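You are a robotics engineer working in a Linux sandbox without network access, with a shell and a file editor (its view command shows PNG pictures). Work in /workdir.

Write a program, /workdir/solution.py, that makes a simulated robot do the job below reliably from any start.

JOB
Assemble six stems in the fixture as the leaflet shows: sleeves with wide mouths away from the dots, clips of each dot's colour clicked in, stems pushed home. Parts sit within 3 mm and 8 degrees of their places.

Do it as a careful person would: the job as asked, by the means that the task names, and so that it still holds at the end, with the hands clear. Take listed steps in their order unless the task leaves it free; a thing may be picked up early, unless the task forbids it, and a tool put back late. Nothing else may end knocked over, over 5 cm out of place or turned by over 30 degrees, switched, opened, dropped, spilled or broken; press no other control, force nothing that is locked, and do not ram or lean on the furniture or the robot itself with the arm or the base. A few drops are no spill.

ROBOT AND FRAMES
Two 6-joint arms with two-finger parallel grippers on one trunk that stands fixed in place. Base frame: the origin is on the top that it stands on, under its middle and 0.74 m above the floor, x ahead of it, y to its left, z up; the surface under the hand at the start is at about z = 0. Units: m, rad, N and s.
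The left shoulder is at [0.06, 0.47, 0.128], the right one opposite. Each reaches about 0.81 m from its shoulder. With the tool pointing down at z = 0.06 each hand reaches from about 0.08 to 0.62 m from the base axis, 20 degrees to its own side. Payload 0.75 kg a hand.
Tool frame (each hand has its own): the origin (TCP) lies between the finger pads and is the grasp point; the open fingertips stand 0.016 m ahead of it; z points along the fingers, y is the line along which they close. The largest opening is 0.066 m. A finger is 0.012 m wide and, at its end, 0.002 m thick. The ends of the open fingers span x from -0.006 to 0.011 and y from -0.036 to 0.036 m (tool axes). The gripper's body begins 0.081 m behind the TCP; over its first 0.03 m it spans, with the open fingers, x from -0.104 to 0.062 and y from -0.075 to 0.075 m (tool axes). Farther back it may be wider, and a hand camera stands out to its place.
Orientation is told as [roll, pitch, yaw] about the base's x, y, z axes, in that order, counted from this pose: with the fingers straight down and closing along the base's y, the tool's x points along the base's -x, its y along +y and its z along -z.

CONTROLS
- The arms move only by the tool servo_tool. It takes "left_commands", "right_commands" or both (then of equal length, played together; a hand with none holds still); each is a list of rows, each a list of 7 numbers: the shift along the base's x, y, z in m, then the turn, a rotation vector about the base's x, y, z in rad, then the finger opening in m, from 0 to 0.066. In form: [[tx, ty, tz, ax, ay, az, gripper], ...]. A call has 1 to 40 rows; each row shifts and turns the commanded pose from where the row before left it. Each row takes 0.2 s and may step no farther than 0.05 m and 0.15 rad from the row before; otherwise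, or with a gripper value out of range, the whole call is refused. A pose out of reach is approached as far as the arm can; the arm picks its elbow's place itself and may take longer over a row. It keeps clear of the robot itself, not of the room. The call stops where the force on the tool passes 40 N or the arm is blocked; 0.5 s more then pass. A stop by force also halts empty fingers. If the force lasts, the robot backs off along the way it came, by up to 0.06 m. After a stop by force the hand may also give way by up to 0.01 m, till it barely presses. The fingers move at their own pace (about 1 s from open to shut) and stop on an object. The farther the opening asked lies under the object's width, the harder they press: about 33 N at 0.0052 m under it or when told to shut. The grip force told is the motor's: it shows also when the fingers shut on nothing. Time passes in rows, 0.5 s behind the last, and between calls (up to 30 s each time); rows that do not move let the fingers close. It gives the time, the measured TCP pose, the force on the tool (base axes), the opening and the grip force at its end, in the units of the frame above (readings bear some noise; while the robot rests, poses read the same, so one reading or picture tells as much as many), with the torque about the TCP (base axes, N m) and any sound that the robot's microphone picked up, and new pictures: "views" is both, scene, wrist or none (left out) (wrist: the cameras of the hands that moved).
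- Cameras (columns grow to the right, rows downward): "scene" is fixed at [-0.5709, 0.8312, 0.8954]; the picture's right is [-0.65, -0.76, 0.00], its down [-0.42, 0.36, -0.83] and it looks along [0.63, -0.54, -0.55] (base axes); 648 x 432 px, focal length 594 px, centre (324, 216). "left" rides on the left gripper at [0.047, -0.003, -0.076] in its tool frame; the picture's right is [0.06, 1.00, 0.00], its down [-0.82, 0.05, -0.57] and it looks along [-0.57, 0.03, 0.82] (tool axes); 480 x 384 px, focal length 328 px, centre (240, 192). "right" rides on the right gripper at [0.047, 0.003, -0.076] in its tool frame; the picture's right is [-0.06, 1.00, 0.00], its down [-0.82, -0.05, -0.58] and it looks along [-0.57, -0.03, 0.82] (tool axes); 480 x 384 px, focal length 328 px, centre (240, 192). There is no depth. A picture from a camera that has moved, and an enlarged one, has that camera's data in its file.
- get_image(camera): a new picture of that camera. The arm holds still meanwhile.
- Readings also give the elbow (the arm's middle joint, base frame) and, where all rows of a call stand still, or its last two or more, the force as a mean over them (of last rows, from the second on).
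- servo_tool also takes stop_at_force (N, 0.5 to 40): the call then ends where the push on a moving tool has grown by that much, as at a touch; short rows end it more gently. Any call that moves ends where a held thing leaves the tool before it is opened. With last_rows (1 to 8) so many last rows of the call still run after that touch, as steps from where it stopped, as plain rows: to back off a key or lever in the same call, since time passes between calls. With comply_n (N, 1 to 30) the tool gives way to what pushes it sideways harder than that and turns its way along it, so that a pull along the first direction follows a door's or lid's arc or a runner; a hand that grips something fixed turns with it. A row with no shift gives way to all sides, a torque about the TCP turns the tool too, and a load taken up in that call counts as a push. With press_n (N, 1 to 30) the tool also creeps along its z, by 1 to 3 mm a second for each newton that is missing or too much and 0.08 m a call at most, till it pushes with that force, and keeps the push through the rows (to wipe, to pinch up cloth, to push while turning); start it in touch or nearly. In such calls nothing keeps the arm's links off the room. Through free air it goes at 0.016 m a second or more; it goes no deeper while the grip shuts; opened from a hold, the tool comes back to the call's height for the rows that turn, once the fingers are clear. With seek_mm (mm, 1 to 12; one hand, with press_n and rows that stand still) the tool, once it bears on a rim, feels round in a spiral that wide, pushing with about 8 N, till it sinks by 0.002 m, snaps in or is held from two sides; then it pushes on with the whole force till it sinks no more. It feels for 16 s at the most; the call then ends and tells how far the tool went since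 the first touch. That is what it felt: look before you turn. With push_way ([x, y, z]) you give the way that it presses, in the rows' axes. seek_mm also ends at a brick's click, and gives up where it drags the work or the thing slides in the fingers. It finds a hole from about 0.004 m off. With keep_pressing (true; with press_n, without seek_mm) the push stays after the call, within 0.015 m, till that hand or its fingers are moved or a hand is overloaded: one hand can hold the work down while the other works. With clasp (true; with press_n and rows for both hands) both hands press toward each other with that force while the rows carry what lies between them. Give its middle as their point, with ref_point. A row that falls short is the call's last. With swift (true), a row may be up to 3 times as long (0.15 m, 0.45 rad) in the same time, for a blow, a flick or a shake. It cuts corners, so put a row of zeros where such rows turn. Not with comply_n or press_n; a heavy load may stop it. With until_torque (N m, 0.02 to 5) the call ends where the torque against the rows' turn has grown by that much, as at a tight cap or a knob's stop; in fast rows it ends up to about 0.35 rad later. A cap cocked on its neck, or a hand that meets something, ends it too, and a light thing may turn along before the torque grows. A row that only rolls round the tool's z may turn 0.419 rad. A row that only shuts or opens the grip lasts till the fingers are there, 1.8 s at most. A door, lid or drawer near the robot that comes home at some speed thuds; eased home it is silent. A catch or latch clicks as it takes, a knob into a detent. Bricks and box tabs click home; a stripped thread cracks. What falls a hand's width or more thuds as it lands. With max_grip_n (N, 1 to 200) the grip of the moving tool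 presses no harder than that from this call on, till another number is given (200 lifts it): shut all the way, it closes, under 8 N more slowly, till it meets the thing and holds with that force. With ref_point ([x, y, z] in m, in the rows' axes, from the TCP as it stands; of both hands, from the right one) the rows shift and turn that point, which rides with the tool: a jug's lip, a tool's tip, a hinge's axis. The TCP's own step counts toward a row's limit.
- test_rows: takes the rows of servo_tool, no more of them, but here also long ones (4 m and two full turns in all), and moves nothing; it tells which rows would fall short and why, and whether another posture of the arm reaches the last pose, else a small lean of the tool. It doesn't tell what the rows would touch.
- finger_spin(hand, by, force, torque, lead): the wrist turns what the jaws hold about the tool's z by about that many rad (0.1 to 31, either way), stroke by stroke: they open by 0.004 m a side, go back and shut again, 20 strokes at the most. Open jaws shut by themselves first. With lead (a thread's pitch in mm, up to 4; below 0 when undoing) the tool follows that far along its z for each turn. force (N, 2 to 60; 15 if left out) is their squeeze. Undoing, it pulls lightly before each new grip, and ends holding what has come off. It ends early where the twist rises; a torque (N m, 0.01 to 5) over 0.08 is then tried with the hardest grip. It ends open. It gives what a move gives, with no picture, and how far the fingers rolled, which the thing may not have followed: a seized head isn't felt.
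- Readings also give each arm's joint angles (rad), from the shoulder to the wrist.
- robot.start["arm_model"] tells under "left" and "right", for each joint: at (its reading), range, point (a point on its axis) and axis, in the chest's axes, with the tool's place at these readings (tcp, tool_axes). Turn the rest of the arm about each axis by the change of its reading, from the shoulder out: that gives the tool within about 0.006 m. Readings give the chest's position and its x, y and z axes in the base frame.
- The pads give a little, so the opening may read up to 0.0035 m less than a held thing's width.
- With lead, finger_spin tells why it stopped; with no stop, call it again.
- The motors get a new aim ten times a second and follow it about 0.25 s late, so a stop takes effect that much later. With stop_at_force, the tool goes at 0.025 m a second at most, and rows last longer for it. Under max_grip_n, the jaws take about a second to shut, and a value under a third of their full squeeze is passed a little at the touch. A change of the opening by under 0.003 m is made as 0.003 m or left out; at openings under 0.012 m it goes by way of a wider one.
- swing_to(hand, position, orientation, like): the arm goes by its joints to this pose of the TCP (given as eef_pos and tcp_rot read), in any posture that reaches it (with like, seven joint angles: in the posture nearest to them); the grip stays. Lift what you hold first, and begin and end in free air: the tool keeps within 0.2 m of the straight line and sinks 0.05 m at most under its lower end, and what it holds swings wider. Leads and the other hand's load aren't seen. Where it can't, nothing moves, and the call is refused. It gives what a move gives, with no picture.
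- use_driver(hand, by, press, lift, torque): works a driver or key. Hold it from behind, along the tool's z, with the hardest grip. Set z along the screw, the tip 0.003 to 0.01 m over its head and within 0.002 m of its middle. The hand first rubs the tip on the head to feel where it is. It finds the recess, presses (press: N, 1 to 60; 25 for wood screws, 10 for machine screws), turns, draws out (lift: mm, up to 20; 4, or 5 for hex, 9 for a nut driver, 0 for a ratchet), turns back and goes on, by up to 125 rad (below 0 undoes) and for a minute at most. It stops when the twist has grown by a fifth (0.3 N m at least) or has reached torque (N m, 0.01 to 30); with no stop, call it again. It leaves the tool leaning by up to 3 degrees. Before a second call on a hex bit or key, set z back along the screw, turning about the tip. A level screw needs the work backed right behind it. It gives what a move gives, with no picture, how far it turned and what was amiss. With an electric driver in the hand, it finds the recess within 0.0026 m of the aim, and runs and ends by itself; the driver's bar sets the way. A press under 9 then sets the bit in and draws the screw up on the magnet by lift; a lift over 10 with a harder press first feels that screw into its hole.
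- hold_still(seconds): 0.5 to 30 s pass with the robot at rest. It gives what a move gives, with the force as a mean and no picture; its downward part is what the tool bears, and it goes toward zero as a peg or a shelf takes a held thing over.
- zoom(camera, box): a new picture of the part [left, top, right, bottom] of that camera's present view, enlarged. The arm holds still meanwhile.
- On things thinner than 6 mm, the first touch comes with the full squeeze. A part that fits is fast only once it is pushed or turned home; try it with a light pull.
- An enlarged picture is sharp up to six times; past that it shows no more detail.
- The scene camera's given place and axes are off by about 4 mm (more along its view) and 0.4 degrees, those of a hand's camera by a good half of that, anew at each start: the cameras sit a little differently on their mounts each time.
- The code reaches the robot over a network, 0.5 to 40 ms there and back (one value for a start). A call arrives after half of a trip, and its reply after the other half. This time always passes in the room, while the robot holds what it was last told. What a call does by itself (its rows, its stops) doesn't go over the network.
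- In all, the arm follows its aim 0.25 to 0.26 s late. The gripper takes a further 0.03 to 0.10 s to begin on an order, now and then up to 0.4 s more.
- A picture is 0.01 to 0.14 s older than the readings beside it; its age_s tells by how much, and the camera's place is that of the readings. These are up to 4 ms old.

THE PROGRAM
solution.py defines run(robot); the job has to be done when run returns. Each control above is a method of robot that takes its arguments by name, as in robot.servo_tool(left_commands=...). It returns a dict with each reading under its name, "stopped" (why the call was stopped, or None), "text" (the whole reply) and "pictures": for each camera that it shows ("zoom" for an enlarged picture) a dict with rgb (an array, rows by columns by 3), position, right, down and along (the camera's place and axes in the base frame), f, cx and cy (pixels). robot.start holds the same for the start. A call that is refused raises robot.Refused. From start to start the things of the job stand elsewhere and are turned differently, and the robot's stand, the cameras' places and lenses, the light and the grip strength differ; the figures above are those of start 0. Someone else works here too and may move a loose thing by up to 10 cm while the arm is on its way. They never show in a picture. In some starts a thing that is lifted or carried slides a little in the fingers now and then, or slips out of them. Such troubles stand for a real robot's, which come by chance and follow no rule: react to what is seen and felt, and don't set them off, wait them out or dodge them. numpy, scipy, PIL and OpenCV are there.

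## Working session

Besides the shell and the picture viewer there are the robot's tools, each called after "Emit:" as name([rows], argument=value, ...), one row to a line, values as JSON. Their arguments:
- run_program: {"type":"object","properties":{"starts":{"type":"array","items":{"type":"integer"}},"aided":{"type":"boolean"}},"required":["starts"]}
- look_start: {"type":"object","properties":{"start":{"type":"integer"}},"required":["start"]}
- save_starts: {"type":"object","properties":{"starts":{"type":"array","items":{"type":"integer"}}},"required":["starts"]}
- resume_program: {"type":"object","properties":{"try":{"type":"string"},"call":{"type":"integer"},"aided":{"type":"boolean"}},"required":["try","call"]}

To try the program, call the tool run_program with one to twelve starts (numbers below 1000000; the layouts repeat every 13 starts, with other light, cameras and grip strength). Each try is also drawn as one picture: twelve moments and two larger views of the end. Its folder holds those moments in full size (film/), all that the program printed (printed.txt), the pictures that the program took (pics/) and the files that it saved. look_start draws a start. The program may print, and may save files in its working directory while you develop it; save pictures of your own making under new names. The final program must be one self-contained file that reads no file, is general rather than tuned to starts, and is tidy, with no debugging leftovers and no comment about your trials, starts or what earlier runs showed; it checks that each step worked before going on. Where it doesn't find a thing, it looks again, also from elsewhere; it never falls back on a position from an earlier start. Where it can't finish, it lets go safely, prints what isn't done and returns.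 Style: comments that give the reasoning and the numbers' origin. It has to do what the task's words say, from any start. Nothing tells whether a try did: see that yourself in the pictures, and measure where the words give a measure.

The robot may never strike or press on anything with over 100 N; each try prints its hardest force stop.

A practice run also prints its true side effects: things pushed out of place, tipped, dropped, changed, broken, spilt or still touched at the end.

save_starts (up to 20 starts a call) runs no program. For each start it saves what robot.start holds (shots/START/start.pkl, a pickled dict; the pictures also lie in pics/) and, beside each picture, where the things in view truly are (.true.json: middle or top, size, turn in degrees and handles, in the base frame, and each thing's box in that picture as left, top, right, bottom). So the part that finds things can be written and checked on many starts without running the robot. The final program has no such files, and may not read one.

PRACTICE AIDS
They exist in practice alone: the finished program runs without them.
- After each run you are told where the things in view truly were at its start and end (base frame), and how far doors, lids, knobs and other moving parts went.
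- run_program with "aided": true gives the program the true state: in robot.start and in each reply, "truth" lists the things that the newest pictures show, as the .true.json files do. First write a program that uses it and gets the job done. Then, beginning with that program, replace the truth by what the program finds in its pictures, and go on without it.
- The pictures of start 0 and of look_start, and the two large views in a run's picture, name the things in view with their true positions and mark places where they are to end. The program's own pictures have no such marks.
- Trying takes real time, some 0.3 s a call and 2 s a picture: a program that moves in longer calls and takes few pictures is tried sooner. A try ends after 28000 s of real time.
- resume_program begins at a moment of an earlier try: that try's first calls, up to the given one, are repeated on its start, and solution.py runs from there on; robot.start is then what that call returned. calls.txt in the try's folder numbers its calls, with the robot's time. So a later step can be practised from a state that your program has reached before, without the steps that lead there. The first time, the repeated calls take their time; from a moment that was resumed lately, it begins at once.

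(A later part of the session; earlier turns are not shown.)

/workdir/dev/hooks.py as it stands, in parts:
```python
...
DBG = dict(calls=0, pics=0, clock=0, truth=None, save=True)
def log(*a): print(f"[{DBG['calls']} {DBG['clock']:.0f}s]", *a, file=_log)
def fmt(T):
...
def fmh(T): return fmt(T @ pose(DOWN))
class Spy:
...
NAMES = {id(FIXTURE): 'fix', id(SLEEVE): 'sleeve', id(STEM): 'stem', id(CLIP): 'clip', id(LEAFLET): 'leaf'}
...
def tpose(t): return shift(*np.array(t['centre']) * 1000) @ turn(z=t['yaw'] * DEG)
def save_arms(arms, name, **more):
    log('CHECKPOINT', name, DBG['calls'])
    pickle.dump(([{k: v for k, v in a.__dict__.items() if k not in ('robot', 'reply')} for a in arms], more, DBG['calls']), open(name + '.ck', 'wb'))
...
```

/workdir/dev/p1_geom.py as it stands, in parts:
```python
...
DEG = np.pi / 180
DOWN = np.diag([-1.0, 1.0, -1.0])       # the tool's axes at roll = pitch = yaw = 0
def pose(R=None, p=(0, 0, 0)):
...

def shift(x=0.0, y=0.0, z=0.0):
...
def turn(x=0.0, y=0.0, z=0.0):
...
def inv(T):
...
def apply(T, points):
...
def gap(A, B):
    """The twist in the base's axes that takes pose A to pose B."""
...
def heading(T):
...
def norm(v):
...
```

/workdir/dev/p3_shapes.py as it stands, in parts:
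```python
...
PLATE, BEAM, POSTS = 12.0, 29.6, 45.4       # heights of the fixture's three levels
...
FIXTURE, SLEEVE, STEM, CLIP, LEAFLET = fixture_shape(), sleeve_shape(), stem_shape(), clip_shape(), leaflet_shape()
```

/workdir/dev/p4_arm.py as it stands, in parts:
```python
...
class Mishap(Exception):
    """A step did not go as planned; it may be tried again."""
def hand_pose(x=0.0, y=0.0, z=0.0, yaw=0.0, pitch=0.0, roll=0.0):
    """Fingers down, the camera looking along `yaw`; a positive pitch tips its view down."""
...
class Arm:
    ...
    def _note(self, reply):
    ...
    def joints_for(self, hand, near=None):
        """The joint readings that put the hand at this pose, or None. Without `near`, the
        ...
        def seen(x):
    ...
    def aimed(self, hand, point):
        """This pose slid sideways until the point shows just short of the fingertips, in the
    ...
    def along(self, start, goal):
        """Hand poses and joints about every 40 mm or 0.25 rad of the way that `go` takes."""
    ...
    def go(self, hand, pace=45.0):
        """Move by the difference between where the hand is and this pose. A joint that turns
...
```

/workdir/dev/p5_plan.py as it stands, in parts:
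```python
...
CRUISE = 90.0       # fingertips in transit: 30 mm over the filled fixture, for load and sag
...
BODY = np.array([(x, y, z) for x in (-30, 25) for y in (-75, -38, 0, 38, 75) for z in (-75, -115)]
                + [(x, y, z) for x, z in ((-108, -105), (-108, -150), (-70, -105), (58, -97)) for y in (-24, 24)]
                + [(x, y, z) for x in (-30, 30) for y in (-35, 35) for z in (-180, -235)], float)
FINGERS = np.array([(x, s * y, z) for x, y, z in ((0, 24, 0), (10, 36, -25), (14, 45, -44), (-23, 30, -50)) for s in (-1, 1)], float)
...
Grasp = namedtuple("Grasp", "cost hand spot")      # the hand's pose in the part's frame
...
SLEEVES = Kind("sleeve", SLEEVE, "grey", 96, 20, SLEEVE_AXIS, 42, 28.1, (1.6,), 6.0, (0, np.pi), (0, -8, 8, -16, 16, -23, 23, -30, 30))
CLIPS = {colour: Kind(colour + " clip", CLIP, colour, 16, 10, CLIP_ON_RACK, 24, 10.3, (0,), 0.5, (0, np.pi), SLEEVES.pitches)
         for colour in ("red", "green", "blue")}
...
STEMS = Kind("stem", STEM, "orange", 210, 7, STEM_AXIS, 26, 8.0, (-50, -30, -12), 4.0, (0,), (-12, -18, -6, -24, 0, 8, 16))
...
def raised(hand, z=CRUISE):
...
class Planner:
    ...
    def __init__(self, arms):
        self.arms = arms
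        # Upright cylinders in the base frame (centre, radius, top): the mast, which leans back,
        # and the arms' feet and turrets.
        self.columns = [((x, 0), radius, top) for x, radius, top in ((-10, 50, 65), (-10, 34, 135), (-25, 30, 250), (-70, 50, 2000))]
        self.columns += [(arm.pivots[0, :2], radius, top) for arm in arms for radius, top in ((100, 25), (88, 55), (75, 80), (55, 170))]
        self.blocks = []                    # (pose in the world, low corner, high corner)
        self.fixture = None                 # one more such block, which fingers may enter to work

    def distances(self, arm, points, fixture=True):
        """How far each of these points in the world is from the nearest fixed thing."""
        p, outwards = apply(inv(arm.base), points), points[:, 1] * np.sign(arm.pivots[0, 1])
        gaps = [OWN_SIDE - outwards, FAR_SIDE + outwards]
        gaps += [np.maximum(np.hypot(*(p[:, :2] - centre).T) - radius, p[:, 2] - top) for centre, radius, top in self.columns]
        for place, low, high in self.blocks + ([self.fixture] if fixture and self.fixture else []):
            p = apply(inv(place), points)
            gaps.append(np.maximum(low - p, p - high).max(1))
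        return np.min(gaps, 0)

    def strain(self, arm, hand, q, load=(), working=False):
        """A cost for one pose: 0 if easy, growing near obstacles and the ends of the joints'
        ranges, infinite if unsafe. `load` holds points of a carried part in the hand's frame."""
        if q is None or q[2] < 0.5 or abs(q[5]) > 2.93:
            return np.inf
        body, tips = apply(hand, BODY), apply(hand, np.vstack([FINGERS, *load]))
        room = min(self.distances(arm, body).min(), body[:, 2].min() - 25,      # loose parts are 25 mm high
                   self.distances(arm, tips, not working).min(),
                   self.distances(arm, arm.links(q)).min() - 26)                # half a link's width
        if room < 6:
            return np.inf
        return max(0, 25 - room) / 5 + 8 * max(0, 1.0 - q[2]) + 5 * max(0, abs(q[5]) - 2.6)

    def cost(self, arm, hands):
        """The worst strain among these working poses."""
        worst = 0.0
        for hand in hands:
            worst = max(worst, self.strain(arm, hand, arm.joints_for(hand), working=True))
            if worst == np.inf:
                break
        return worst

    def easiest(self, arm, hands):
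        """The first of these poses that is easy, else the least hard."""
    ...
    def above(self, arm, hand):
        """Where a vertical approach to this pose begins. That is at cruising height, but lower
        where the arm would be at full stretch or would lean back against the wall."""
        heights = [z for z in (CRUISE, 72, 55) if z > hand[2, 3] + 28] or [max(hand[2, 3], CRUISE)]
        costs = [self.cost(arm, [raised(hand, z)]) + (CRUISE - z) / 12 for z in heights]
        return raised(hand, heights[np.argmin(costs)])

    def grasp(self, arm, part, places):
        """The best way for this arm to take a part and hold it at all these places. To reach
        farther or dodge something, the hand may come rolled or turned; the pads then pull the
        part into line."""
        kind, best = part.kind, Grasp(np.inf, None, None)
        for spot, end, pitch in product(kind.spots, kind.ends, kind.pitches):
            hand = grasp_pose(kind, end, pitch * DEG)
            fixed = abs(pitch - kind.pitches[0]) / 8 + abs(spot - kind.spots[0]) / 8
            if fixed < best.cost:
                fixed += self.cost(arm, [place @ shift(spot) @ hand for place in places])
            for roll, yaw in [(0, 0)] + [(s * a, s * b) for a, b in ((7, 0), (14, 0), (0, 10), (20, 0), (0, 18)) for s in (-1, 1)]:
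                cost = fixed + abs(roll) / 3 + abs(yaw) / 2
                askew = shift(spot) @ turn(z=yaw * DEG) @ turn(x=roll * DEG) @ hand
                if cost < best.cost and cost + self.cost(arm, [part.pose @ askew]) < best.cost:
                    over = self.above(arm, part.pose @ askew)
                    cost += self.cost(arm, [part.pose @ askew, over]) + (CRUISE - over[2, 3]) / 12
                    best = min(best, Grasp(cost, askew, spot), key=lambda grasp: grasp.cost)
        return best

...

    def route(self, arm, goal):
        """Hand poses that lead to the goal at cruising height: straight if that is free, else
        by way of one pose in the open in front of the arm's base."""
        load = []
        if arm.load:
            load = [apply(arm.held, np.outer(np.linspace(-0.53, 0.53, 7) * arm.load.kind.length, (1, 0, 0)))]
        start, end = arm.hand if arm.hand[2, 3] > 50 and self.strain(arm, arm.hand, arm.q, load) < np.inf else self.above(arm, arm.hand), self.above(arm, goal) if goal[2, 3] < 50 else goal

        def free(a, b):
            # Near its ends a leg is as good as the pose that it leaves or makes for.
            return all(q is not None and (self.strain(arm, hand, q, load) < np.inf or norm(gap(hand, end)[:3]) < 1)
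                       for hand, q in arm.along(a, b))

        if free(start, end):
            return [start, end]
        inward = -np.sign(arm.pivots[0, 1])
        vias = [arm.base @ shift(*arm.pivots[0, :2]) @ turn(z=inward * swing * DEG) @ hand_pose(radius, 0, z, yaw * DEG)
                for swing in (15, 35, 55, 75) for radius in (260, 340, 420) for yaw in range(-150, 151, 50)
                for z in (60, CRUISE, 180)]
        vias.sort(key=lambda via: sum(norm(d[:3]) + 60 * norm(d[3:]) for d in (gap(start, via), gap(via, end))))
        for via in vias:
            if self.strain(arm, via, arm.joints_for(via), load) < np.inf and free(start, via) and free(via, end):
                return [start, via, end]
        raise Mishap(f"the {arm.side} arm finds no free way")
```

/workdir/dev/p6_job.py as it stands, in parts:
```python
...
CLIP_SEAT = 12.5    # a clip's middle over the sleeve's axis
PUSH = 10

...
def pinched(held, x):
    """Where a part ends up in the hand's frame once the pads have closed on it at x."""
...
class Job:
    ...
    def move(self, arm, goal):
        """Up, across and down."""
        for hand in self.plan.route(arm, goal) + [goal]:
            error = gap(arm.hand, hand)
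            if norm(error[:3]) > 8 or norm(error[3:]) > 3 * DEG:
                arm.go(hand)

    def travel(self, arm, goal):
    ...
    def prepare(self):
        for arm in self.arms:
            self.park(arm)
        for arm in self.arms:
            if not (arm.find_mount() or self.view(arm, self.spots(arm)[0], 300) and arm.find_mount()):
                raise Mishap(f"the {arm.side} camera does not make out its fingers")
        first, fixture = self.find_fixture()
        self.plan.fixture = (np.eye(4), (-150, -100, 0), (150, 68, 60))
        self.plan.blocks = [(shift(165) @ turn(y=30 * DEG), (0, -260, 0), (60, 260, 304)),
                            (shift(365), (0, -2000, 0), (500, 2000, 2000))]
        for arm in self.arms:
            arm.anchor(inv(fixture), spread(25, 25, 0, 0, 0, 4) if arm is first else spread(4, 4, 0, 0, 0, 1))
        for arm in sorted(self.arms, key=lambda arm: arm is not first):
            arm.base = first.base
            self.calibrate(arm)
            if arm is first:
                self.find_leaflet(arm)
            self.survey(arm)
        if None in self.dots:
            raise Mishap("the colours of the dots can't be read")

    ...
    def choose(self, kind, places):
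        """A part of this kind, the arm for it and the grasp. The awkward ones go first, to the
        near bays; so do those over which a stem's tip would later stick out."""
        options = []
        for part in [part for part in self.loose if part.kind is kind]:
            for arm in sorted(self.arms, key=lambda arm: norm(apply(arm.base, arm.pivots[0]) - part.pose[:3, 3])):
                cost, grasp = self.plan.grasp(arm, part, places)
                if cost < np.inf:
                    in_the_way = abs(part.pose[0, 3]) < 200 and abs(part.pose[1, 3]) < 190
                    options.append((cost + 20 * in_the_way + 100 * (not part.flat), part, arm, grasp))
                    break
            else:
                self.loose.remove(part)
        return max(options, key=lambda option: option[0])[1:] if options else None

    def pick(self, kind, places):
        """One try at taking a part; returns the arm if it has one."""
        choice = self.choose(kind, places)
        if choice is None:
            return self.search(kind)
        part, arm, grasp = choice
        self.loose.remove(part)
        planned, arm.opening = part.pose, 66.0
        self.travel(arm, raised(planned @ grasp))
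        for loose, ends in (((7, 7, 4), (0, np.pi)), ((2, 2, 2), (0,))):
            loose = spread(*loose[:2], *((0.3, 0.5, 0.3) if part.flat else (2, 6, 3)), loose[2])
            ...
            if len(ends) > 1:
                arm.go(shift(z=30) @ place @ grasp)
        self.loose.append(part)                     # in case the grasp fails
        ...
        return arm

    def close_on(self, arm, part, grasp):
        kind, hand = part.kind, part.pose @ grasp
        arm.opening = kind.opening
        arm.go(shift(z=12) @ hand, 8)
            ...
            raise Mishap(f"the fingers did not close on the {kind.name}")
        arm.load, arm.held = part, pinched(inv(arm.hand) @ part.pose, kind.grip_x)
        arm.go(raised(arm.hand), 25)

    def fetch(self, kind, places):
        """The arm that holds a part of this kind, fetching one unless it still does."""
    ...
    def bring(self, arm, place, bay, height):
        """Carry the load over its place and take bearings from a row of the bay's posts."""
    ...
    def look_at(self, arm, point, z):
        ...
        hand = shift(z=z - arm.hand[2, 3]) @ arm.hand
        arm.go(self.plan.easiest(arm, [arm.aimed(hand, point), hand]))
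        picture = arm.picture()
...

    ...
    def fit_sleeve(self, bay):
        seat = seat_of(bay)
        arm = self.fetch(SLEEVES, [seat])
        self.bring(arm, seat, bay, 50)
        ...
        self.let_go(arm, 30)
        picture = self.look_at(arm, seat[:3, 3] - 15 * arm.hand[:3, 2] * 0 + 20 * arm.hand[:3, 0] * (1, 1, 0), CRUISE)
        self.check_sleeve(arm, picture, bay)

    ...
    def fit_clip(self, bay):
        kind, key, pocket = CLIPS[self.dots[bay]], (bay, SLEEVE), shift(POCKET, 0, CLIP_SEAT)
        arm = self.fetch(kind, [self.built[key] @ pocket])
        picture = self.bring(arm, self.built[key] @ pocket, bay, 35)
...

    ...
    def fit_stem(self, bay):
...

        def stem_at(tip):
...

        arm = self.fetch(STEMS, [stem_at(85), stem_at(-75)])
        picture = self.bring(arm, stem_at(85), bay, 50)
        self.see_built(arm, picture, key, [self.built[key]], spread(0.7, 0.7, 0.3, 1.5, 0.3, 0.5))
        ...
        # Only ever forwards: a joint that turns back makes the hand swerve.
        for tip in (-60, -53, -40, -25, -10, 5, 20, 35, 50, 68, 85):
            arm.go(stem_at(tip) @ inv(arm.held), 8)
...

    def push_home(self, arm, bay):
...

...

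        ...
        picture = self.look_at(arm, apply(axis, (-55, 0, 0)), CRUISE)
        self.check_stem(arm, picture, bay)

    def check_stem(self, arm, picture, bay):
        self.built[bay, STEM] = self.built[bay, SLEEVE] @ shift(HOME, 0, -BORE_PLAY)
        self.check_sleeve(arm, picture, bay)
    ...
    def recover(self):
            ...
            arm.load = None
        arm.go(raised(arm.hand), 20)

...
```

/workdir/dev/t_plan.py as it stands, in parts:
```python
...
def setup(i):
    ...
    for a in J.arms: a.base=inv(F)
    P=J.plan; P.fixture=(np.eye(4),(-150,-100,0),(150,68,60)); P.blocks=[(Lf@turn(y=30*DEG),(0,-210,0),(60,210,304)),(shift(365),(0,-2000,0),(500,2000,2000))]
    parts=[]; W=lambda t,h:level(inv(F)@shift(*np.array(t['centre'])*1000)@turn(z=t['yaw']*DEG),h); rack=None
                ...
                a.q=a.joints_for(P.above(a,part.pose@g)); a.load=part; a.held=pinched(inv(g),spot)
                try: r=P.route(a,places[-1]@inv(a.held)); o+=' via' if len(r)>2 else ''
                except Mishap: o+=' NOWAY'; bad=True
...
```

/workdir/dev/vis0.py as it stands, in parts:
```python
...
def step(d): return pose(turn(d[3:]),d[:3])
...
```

```bash
cd /workdir && python3 - <<'E'
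s=open('dev/p5_plan.py').read()
s=s.replace("        self.fixture = None                 # one more such block, which fingers may enter to work","        self.fixture = []                   # more such blocks, which the fingers may enter to work")
s=s.replace("([self.fixture] if fixture and self.fixture else [])","(self.fixture if fixture else [])")
s=s.replace('''        body, tips = apply(hand, BODY), apply(hand, np.vstack([FINGERS, *load]))
''','''        body, tips = apply(hand, BODY), apply(hand, np.vstack([FINGERS, *load]))
''')
s=s.replace('''    def cost(self, arm, hands):
        """The worst strain among these working poses."""''','''    def cost(self, arm, hands, working=True):
        """The worst strain among these poses."""''').replace("arm.joints_for(hand), working=True))","arm.joints_for(hand), working=working))")
s=s.replace("costs = [self.cost(arm, [raised(hand, z)])","costs = [self.cost(arm, [raised(hand, z)], False)")
s=s.replace("cost + self.cost(arm, [part.pose @ askew]) < best.cost","cost + self.cost(arm, [part.pose @ askew], not part.flat) < best.cost")
s=s.replace("cost += self.cost(arm, [part.pose @ askew, over]) + (CRUISE","cost += self.cost(arm, [part.pose @ askew, over], not part.flat) + (CRUISE")
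a=s.index("    def route(")
s=s[:a]+'''    def route(self, arm, goal):
        """Hand poses that lead to a goal in free air: up if need be, then straight across if
        that is free, else by way of one pose in the open in front of the arm's base."""
        load = []
        if arm.load:
            kind = arm.load.kind
            ends = product(np.linspace(-0.53, 0.53, 7) * kind.length, (-0.7 * kind.width, 0.7 * kind.width), [-0.6 * kind.width])
            load = [apply(arm.held, list(ends))]
        start = arm.hand
        if start[2, 3] < 50 or self.strain(arm, start, arm.q, load) == np.inf:
            start = self.above(arm, start)

        def free(a, b):
            return all(q is not None and (self.strain(arm, hand, q, load) < np.inf or norm(gap(hand, goal)[:3]) < 1)
                       for hand, q in arm.along(a, b))

        if free(start, goal):
            return [start, goal]
        inward = -np.sign(arm.pivots[0, 1])
        vias = [arm.base @ shift(*arm.pivots[0, :2]) @ turn(z=inward * swing * DEG) @ hand_pose(radius, 0, z, yaw * DEG)
                for swing, radius, z, yaw in product((15, 35, 55, 75), (260, 340, 420), (CRUISE, 180), range(-150, 151, 50))]
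        vias.sort(key=lambda via: sum(norm(d[:3]) + 60 * norm(d[3:]) for d in (gap(start, via), gap(via, goal))))
        for via in vias:
            if self.strain(arm, via, arm.joints_for(via), load) < np.inf and free(start, via) and free(via, goal):
                return [start, via, goal]
        raise Mishap(f"the {arm.side} arm finds no free way")
'''
open('dev/p5_plan.py','w').write(s)

s=open('dev/p6_job.py').read()
s=s.replace("self.plan.route(arm, goal) + [goal]:","self.plan.route(arm, goal):")
s=s.replace("self.plan.fixture = (np.eye(4), (-150, -100, 0), (150, 68, 60))","self.plan.fixture = [(np.eye(4), (-150, -100, 0), (150, 68, PLATE)), (np.eye(4), (-141, -58, 0), (141, 58, 62))]")
s=s.replace('''                cost, grasp = self.plan.grasp(arm, part, places)
                if cost < np.inf:''','''                grasp = self.plan.grasp(arm, part, places)
                if grasp.cost < np.inf:''').replace("options.append((cost + 20","options.append((grasp.cost + 20")
s=s.replace("self.travel(arm, raised(planned @ grasp))","self.travel(arm, self.plan.above(arm, planned @ grasp.hand))")
s=s.replace("arm.go(shift(z=30) @ place @ grasp)","arm.go(shift(z=30) @ place @ grasp.hand)")
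s=s.replace("kind, hand = part.kind, part.pose @ grasp\n","kind, hand = part.kind, part.pose @ grasp.hand\n")
s=s.replace("pinched(inv(arm.hand) @ part.pose, kind.grip_x)\n        arm.go(raised(arm.hand), 25)","pinched(inv(arm.hand) @ part.pose, grasp.spot)\n        arm.go(self.plan.above(arm, arm.hand), 25)")
s=s.replace("self.fetch(SLEEVES, [seat])","self.fetch(SLEEVES, [seat, shift(z=28) @ seat])")
s=s.replace("self.fetch(kind, [self.built[key] @ pocket])","self.fetch(kind, [shift(z=z) @ self.built[key] @ pocket for z in (0, 22)])")
s=s.replace("seat[:3, 3] - 15 * arm.hand[:3, 2] * 0 + 20 * arm.hand[:3, 0] * (1, 1, 0)","seat[:3, 3] + 20 * arm.hand[:3, 0] * (1, 1, 0)")
s=s.replace('''        arm = self.fetch(STEMS, [stem_at(85), stem_at(-75)])
        picture = self.bring(arm, stem_at(85), bay, 50)''','''        arm = self.fetch(STEMS, [shift(z=20) @ stem_at(70), stem_at(-90)])
        # The fingers stop 15 mm short of the sleeve's mouth.
        last = min(85, -66 + 108 - inv(arm.held)[0, 3])
        picture = self.bring(arm, stem_at(last), bay, 50)''')
s=s.replace("for tip in (-60, -53, -40, -25, -10, 5, 20, 35, 50, 68, 85):","for tip in np.r_[-60, np.linspace(-53, last, 10)]:")
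s=s.replace('''        self.check_stem(arm, picture, bay)

''','''        self.check_stem(arm, picture, bay)
        self.plan.fixture.append((self.built[bay, STEM], (-108, -9, -40), (108, 9, 7)))

''',1)
s=s.replace("arm.go(raised(arm.hand), 20)","arm.go(self.plan.above(arm, arm.hand), 20)")
s=s.replace('''        arm.go(self.plan.easiest(arm, [arm.aimed(hand, point), hand]))''','''        arm.go(self.plan.easiest(arm, [arm.aimed(hand, point), hand, shift(*(arm.base[:3, 1] * np.sign(arm.pivots[0, 1]) * 40)) @ hand]))''')
open('dev/p6_job.py','w').write(s)
s=open('dev/t_plan.py').read()
s=s.replace("P.fixture=(np.eye(4),(-150,-100,0),(150,68,60))","P.fixture=[(np.eye(4), (-150, -100, 0), (150, 68, PLATE)), (np.eye(4), (-141, -58, 0), (141, 58, 62))]").replace("places[-1]@inv(a.held)","shift(0,np.sign(a.pivots[0,1])*30,22)@places[-1]@inv(a.held)").replace("c>10","c>13")
open('dev/t_plan.py','w').write(s)

s=open('dev/hooks.py').read()
a=s.index("def save_arms")
s=s[:a]+'''GLOB = dict(FIXTURE=FIXTURE, SLEEVE=SLEEVE, STEM=STEM, CLIP=CLIP, SLEEVES=SLEEVES, STEMS=STEMS, **{'c' + k: v for k, v in CLIPS.items()})
CLS = dict(Job=Job, Arm=Arm, Planner=Planner, Part=Part, Grasp=Grasp)
def _flat(o, seen):
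    for k, v in GLOB.items():
        if o is v: return ('#g', k)
    if isinstance(o, Spy): return ('#r',)
    if isinstance(o, Grasp): return ('#t', [_flat(v, seen) for v in o])
    if type(o).__name__ in CLS:
        if id(o) in seen: return ('#ref', id(o))
        seen.add(id(o)); return ('#o', type(o).__name__, id(o), {k: _flat(v, seen) for k, v in o.__dict__.items()})
    if isinstance(o, dict): return ('#d', [(_flat(k, seen), _flat(v, seen)) for k, v in o.items()])
    if isinstance(o, (list, tuple)): return ('#l' if isinstance(o, list) else '#u', [_flat(v, seen) for v in o])
    return ('#v', o)
def _unflat(f, robot, seen):
    u = lambda x: _unflat(x, robot, seen); t = f[0]
    if t == '#g': return GLOB[f[1]]
    if t == '#r': return robot
    if t == '#t': return Grasp(*map(u, f[1]))
    if t == '#ref': return seen[f[1]]
    if t == '#o':
        o = seen[f[2]] = CLS[f[1]].__new__(CLS[f[1]]); o.__dict__.update({k: u(v) for k, v in f[3].items()}); return o
    if t == '#d': return {u(k): u(v) for k, v in f[1]}
    if t == '#l': return [u(v) for v in f[1]]
    if t == '#u': return tuple(u(v) for v in f[1])
    return f[1]
def save_job(job, name):
    os.makedirs('ck', exist_ok=True); pickle.dump((_flat(job, set()), DBG['calls']), open(f'ck/{name}.pkl', 'wb')); log('CHECKPOINT', name, DBG['calls'])
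def load_job(robot, f):
    d, DBG['calls'] = pickle.load(open(f, 'rb')); old = _unflat(d, robot, {})
    job = Job(robot); fresh = job.arms; job.__dict__.update(old.__dict__)
    for a, b in zip(job.arms, fresh):
        a.__dict__.update({k: v for k, v in b.__dict__.items() if k not in a.__dict__}); a._note(robot.start)
    return job
def wrap(cls, name, before=None, after=None):
    f = getattr(cls, name)
    def g(*a, **k):
        if before: before(*a, **k)
        r = f(*a, **k)
        if after: after(r, *a, **k)
        return r
    setattr(cls, name, g)
T0 = time.time()
def _loc(r, a, p, shape, guesses, *b, **k):
    log('  located', NAMES.get(id(shape)), 'NONE' if r is None else fmt(r), 'hand', fmh(a.hand))
wrap(Arm, 'locate', after=_loc)
wrap(Arm, 'locate_held', after=lambda r, a, p, shape, guess, *b, **k: log('  held', fmt(pose(DOWN) @ guess), '->', 'NONE' if r is None else fmt(pose(DOWN) @ r)))
wrap(Arm, 'go', after=lambda r, a, h, *b, **k: log('  go', fmh(h), 'off', gap(h, a.hand)[:3].round(1)))
wrap(Arm, 'trim', after=lambda r, a, e: log('  trim', e[:2].round(1), fmh(a.hand)))
wrap(Arm, 'lean', after=lambda r, a, e: log('  lean', e.round(0), fmh(a.hand)))
wrap(Arm, 'feel', after=lambda r, a, *b, **k: log('  felt', r, fmh(a.hand)))
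wrap(Job, 'scan', after=lambda r, j, *b: log(' known', [(p.kind.name, p.pose[:2, 3].round().astype(int).tolist(), int(heading(p.pose) / DEG), round(float(p.score), 2)) for p in j.loose]))
wrap(Job, 'prepare', after=lambda r, j: log('PREPARED', j.dots, len(j.loose), fmt(inv(j.arms[0].base)), fmt(inv(j.arms[1].base)), [a.state[:14].round(3) for a in j.arms]))
wrap(Job, 'choose', after=lambda r, j, *b: log(' CHOSE', r and (r[0].kind.name, fmt(r[0].pose), r[1].side, round(r[2].cost, 1), fmh(r[2].hand))))
def _att(j, step, bay, *b):
    save_job(j, f'{step.__name__}{bay}'); log('STEP', step.__name__, bay, f'real {time.time()-T0:.0f}s')
wrap(Job, 'attempt', before=_att)
_merr = Mishap.__init__
def _mm(s, *a): _merr(s, *a); log('MISHAP', *a)
Mishap.__init__ = _mm
_run = run
def run(robot):
    try: main(Spy(robot))
    finally: log('END', f'real {time.time()-T0:.0f}s')
main = _run
'''
open('dev/hooks.py','w').write(s)
E
cat > dev/mk.sh <<'E'
#!/bin/bash
cd /workdir; cat dev/p1_geom.py dev/p2_vision.py dev/p3_shapes.py dev/p4_arm.py dev/p5_plan.py dev/p6_job.py $(for f in "$@"; do echo dev/$f.py; done) > solution.py; python3 -m py_compile solution.py
E
python3 dev/t_plan.py 0 1 2 3 4 5 6 7 8 9 10 11 12; sed -i 's/^PUSH = 10/PUSH = 22/' dev/p6_job.py; dev/mk.sh hooks
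```

```text
== 0 18
sleeve     (-159.2,-39.3,12.5|0.0,0.0,-97.1)    | r inf | r inf | r inf 1.4s
== 1 18
sleeve     (-286.9,-229.8,12.5|0.0,0.0,-79.5)   | r 1.0 1.6 [  0   8 180] | r 6.2 1.6 [  0   0 180] via | r 18.0 1.6 [-22  22  -8] via 1.6s
sleeve     (-112.4,-499.2,12.5|0.0,0.0,-119.5)  | r 0.0 1.6 [  0   0 180] | r 3.3 1.6 [  0   0 180] | r inf 0.9s
== 2 18
== 3 18
sleeve     (274.1,-300.2,12.5|0.0,0.0,-16.1)    | r 7.9 1.6 [-14   8 178] | r 13.4 1.6 [-20   0 180] via | r inf 1.0s
== 4 18
== 5 18
== 6 18
sleeve     (-222.8,-257.5,12.5|0.0,0.0,-104.1)  | r 2.5 1.6 [  0  16 180] | r 6.1 1.6 [  0   8 180] | r inf 2.4s
sleeve     (280.0,-348.5,12.5|0.0,0.0,51.9)     | r 3.0 1.6 [  0   8 180] | r 5.5 1.6 [  7   0 180] | r 13.8 1.6 [ 21 -15 174] via 0.9s
== 7 18
== 8 18
sleeve     (-93.1,-116.7,12.5|0.0,0.0,1.0)      | r inf | r inf | r inf 1.3s
== 9 18
== 10 18
== 11 18
stem       (-184.3,343.0,5.5|0.0,0.0,-1.2)      | l 16.7 -12 [ 7 16  2] | l 17.5 -30 [15 16  4] | l 22.1 -12 [20  0  0] 3.5s
== 12 18
sleeve     (-154.1,-456.1,12.5|0.0,0.0,-69.3)   | r 5.3 1.6 [  7   0 180] | r 5.5 1.6 [  0 -16 180] | r 14.3 1.6 [ 16 -29 172] 0.7s
sleeve     (79.3,-182.3,12.5|0.0,0.0,38.7)      | r 0.9 1.6 [0 0 0] | r 2.5 1.6 [0 8 0] | r 15.9 1.6 [ 0 23 10] 0.4s
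```

```bash
cd /workdir && ls dev runs | head -80 && wc -l dev/p*.py dev/hooks.py && cat dev/mk.sh && cat dev/p1_geom.py
```

```text
dev:
col.py
err0.py
err1.py
fing0.py
fingfit.py
fixfit.py
fk0.py
hooks.py
kin0.py
lag.py
leaf.py
mk.sh
p1_geom.py
p2_vision.py
p3_shapes.py
p4_arm.py
p5_plan.py
p6_job.py
parts.py
raw.py
rematch.py
shapefit.py
stiff.py
t_body.py
t_find.py
t_fix.py
t_plan.py
t_room.py
vis0.py
x1.py
x2.py
x3.py
x4.py
x5.py
x6.py
x7.py
x8.py

runs:
002_start7
003_start7
004_start7
005_start7
006_start7
007_start7
008_start7
009_start7
010_start7
011_start7
012_start7
013_start7
014_start7
015_start7
016_start7
017_start7
018_start7
019_start7
020_start7
021_start7
  159 dev/p1_geom.py
  211 dev/p2_vision.py
  142 dev/p3_shapes.py
  291 dev/p4_arm.py
  158 dev/p5_plan.py
  446 dev/p6_job.py
   69 dev/parts.py
  121 dev/hooks.py
 1597 total
#!/bin/bash
cd /workdir; cat dev/p1_geom.py dev/p2_vision.py dev/p3_shapes.py dev/p4_arm.py dev/p5_plan.py dev/p6_job.py $(for f in "$@"; do echo dev/$f.py; done) > solution.py; python3 -m py_compile solution.py
from collections import namedtuple
from itertools import product

import cv2
import numpy as np
from scipy.linalg import block_diag
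from scipy.spatial.transform import Rotation

# ----------------------------------------------------------------------------- poses
# Lengths are in mm throughout; only the calls to the robot use metres. A pose is a
# 4 x 4 matrix, a twist is [shift in mm, rotation vector in rad].

DEG = np.pi / 180
DOWN = np.diag([-1.0, 1.0, -1.0])       # the tool's axes at roll = pitch = yaw = 0


def pose(R=None, p=(0, 0, 0)):
    T = np.eye(4)
    T[:3, 3] = p
    if R is not None:
        T[:3, :3] = R
    return T


def shift(x=0.0, y=0.0, z=0.0):
    return pose(None, (x, y, z))


def turn(x=0.0, y=0.0, z=0.0):
    return pose(cv2.Rodrigues(np.array([x, y, z], float))[0])


def inv(T):
    return pose(T[:3, :3].T, -T[:3, :3].T @ T[:3, 3])


def apply(T, points):
    return np.asarray(points, float) @ T[:3, :3].T + T[:3, 3]


def rotvec(T):
    return Rotation.from_matrix(T[:3, :3]).as_rotvec()


def twist(T):
    return np.r_[T[:3, 3], rotvec(T)]


def untwist(d):
    return shift(*d[:3]) @ turn(*d[3:])


def gap(A, B):
    """The twist in the base's axes that takes pose A to pose B."""
    return np.r_[B[:3, 3] - A[:3, 3], rotvec(B @ inv(A))]


def nudge(T, d):
    """Pose T moved by a twist in the base's axes."""
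    return pose(turn(*d[3:])[:3, :3] @ T[:3, :3], T[:3, 3] + d[:3])


def heading(T):
    return np.arctan2(T[1, 0], T[0, 0])


def level(T, z=None):
    """Pose T laid flat, optionally at height z."""
    return shift(T[0, 3], T[1, 3], T[2, 3] if z is None else z) @ turn(z=heading(T))


def spread(x, y, z, roll, pitch, yaw):
    """Standard deviations of a pose along and about its own axes, from mm and degrees."""
    return np.array([x, y, z, roll * DEG, pitch * DEG, yaw * DEG])


def norm(v):
    return float(np.linalg.norm(v))


def axes_pose(axes, p):
    U, _, V = np.linalg.svd(np.array(axes, float).T)    # the readings are rounded
    return pose(U @ V, p)


# ----------------------------------------------------------------------------- shapes

class Shape:
    """A rigid thing as the edges that show in a picture and the solids that hide them."""

    def __init__(self):
        self.marks = np.zeros((0, 6))       # points on sharp edges, with their tangents
        self.boxes = np.zeros((0, 2, 3))
        self.tubes = []                     # round bodies about x: x0, r0, x1, r1, points

    def line(self, a, b, count):
        a, b = np.array(a, float), np.array(b, float)
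        points = a + np.outer((np.arange(count) + 0.5) / count, b - a)
        self._add(points, np.tile((b - a) / norm(b - a), (count, 1)))

    def chain(self, corners, counts):
        for i, count in enumerate(counts):
            self.line(corners[i], corners[(i + 1) % len(corners)], count)

    def arc(self, centre, u, v, radius, count, start=-180, end=180):
        a = (start + (end - start) * (np.arange(count)[:, None] + 0.5) / count) * DEG
        self._add(centre + radius * (np.cos(a) * u + np.sin(a) * v), np.cos(a) * v - np.sin(a) * u)

    def ring(self, x, radius, count, half=180):
        """A circle about x, or the part of it within `half` degrees of the top."""
        self.arc(np.array([x, 0, 0]), np.array([0, 0, 1]), np.array([0, 1, 0]), radius, count, -half, half)

    def box(self, a, b):
        self.boxes = np.vstack([self.boxes, [[np.minimum(a, b), np.maximum(a, b)]]])

    def tube(self, x0, r0, x1, r1, count):
        self.tubes.append((x0, r0, x1, r1, count))

    def _add(self, points, tangents):
        self.marks = np.vstack([self.marks, np.hstack([points, tangents])])

    def all_edges(self, eye):
        """The sharp edges and the outlines of the round bodies as seen from the eye."""
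        rows = [self.marks]
        for x0, r0, x1, r1, count in self.tubes:
            slope = (r1 - r0) / (x1 - x0)
            cosine = (r0 + slope * (eye[0] - x0)) / np.hypot(eye[1], eye[2])
            t = (np.arange(count)[:, None] + 0.5) / max(count, 1)
            for side in (-1, 1):
                a = np.arctan2(eye[2], eye[1]) + side * np.arccos(np.clip(cosine, -1, 1))
                along = np.array([1, slope * np.cos(a), slope * np.sin(a)])
                first = np.array([x0, r0 * np.cos(a), r0 * np.sin(a)])
                rows.append(np.hstack([first + t * (x1 - x0) * along, np.tile(along / norm(along), (count, 1))]))
        return np.vstack(rows)

    def edges(self, eye):
        rows = self.all_edges(eye)
        return rows[~self.hides(rows[:, :3], eye)]

    def hides(self, points, eye, margin=-0.3):
        """Which points a solid hides from the eye. Solids are grown by the margin: shrunk a
        little so as not to hide their own edges, grown to keep clear of another thing's."""
        way = eye - points
        way[np.abs(way) < 1e-6] = 1e-6
        hidden = np.zeros(len(points), bool)
        if len(self.boxes):
            a = (self.boxes[:, 0] - margin - points[:, None]) / way[:, None]
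            b = (self.boxes[:, 1] + margin - points[:, None]) / way[:, None]
            near, far = np.minimum(a, b).max(2), np.maximum(a, b).min(2)
            hidden = ((far > near) & (far > 0)).any(1)
        for x0, r0, x1, r1, _ in self.tubes:
            a = (min(x0, x1) - margin - points[:, 0]) / way[:, 0]
            b = (max(x0, x1) + margin - points[:, 0]) / way[:, 0]
            near, far = np.maximum(np.minimum(a, b), 0), np.maximum(a, b)
            closest = -(points[:, 1:] * way[:, 1:]).sum(1) / (way[:, 1:] ** 2).sum(1)
            across = points[:, 1:] + np.clip(closest, near, far)[:, None] * way[:, 1:]
            hidden |= (far > near) & (np.hypot(*across.T) < min(r0, r1) + margin)
        return hidden
```

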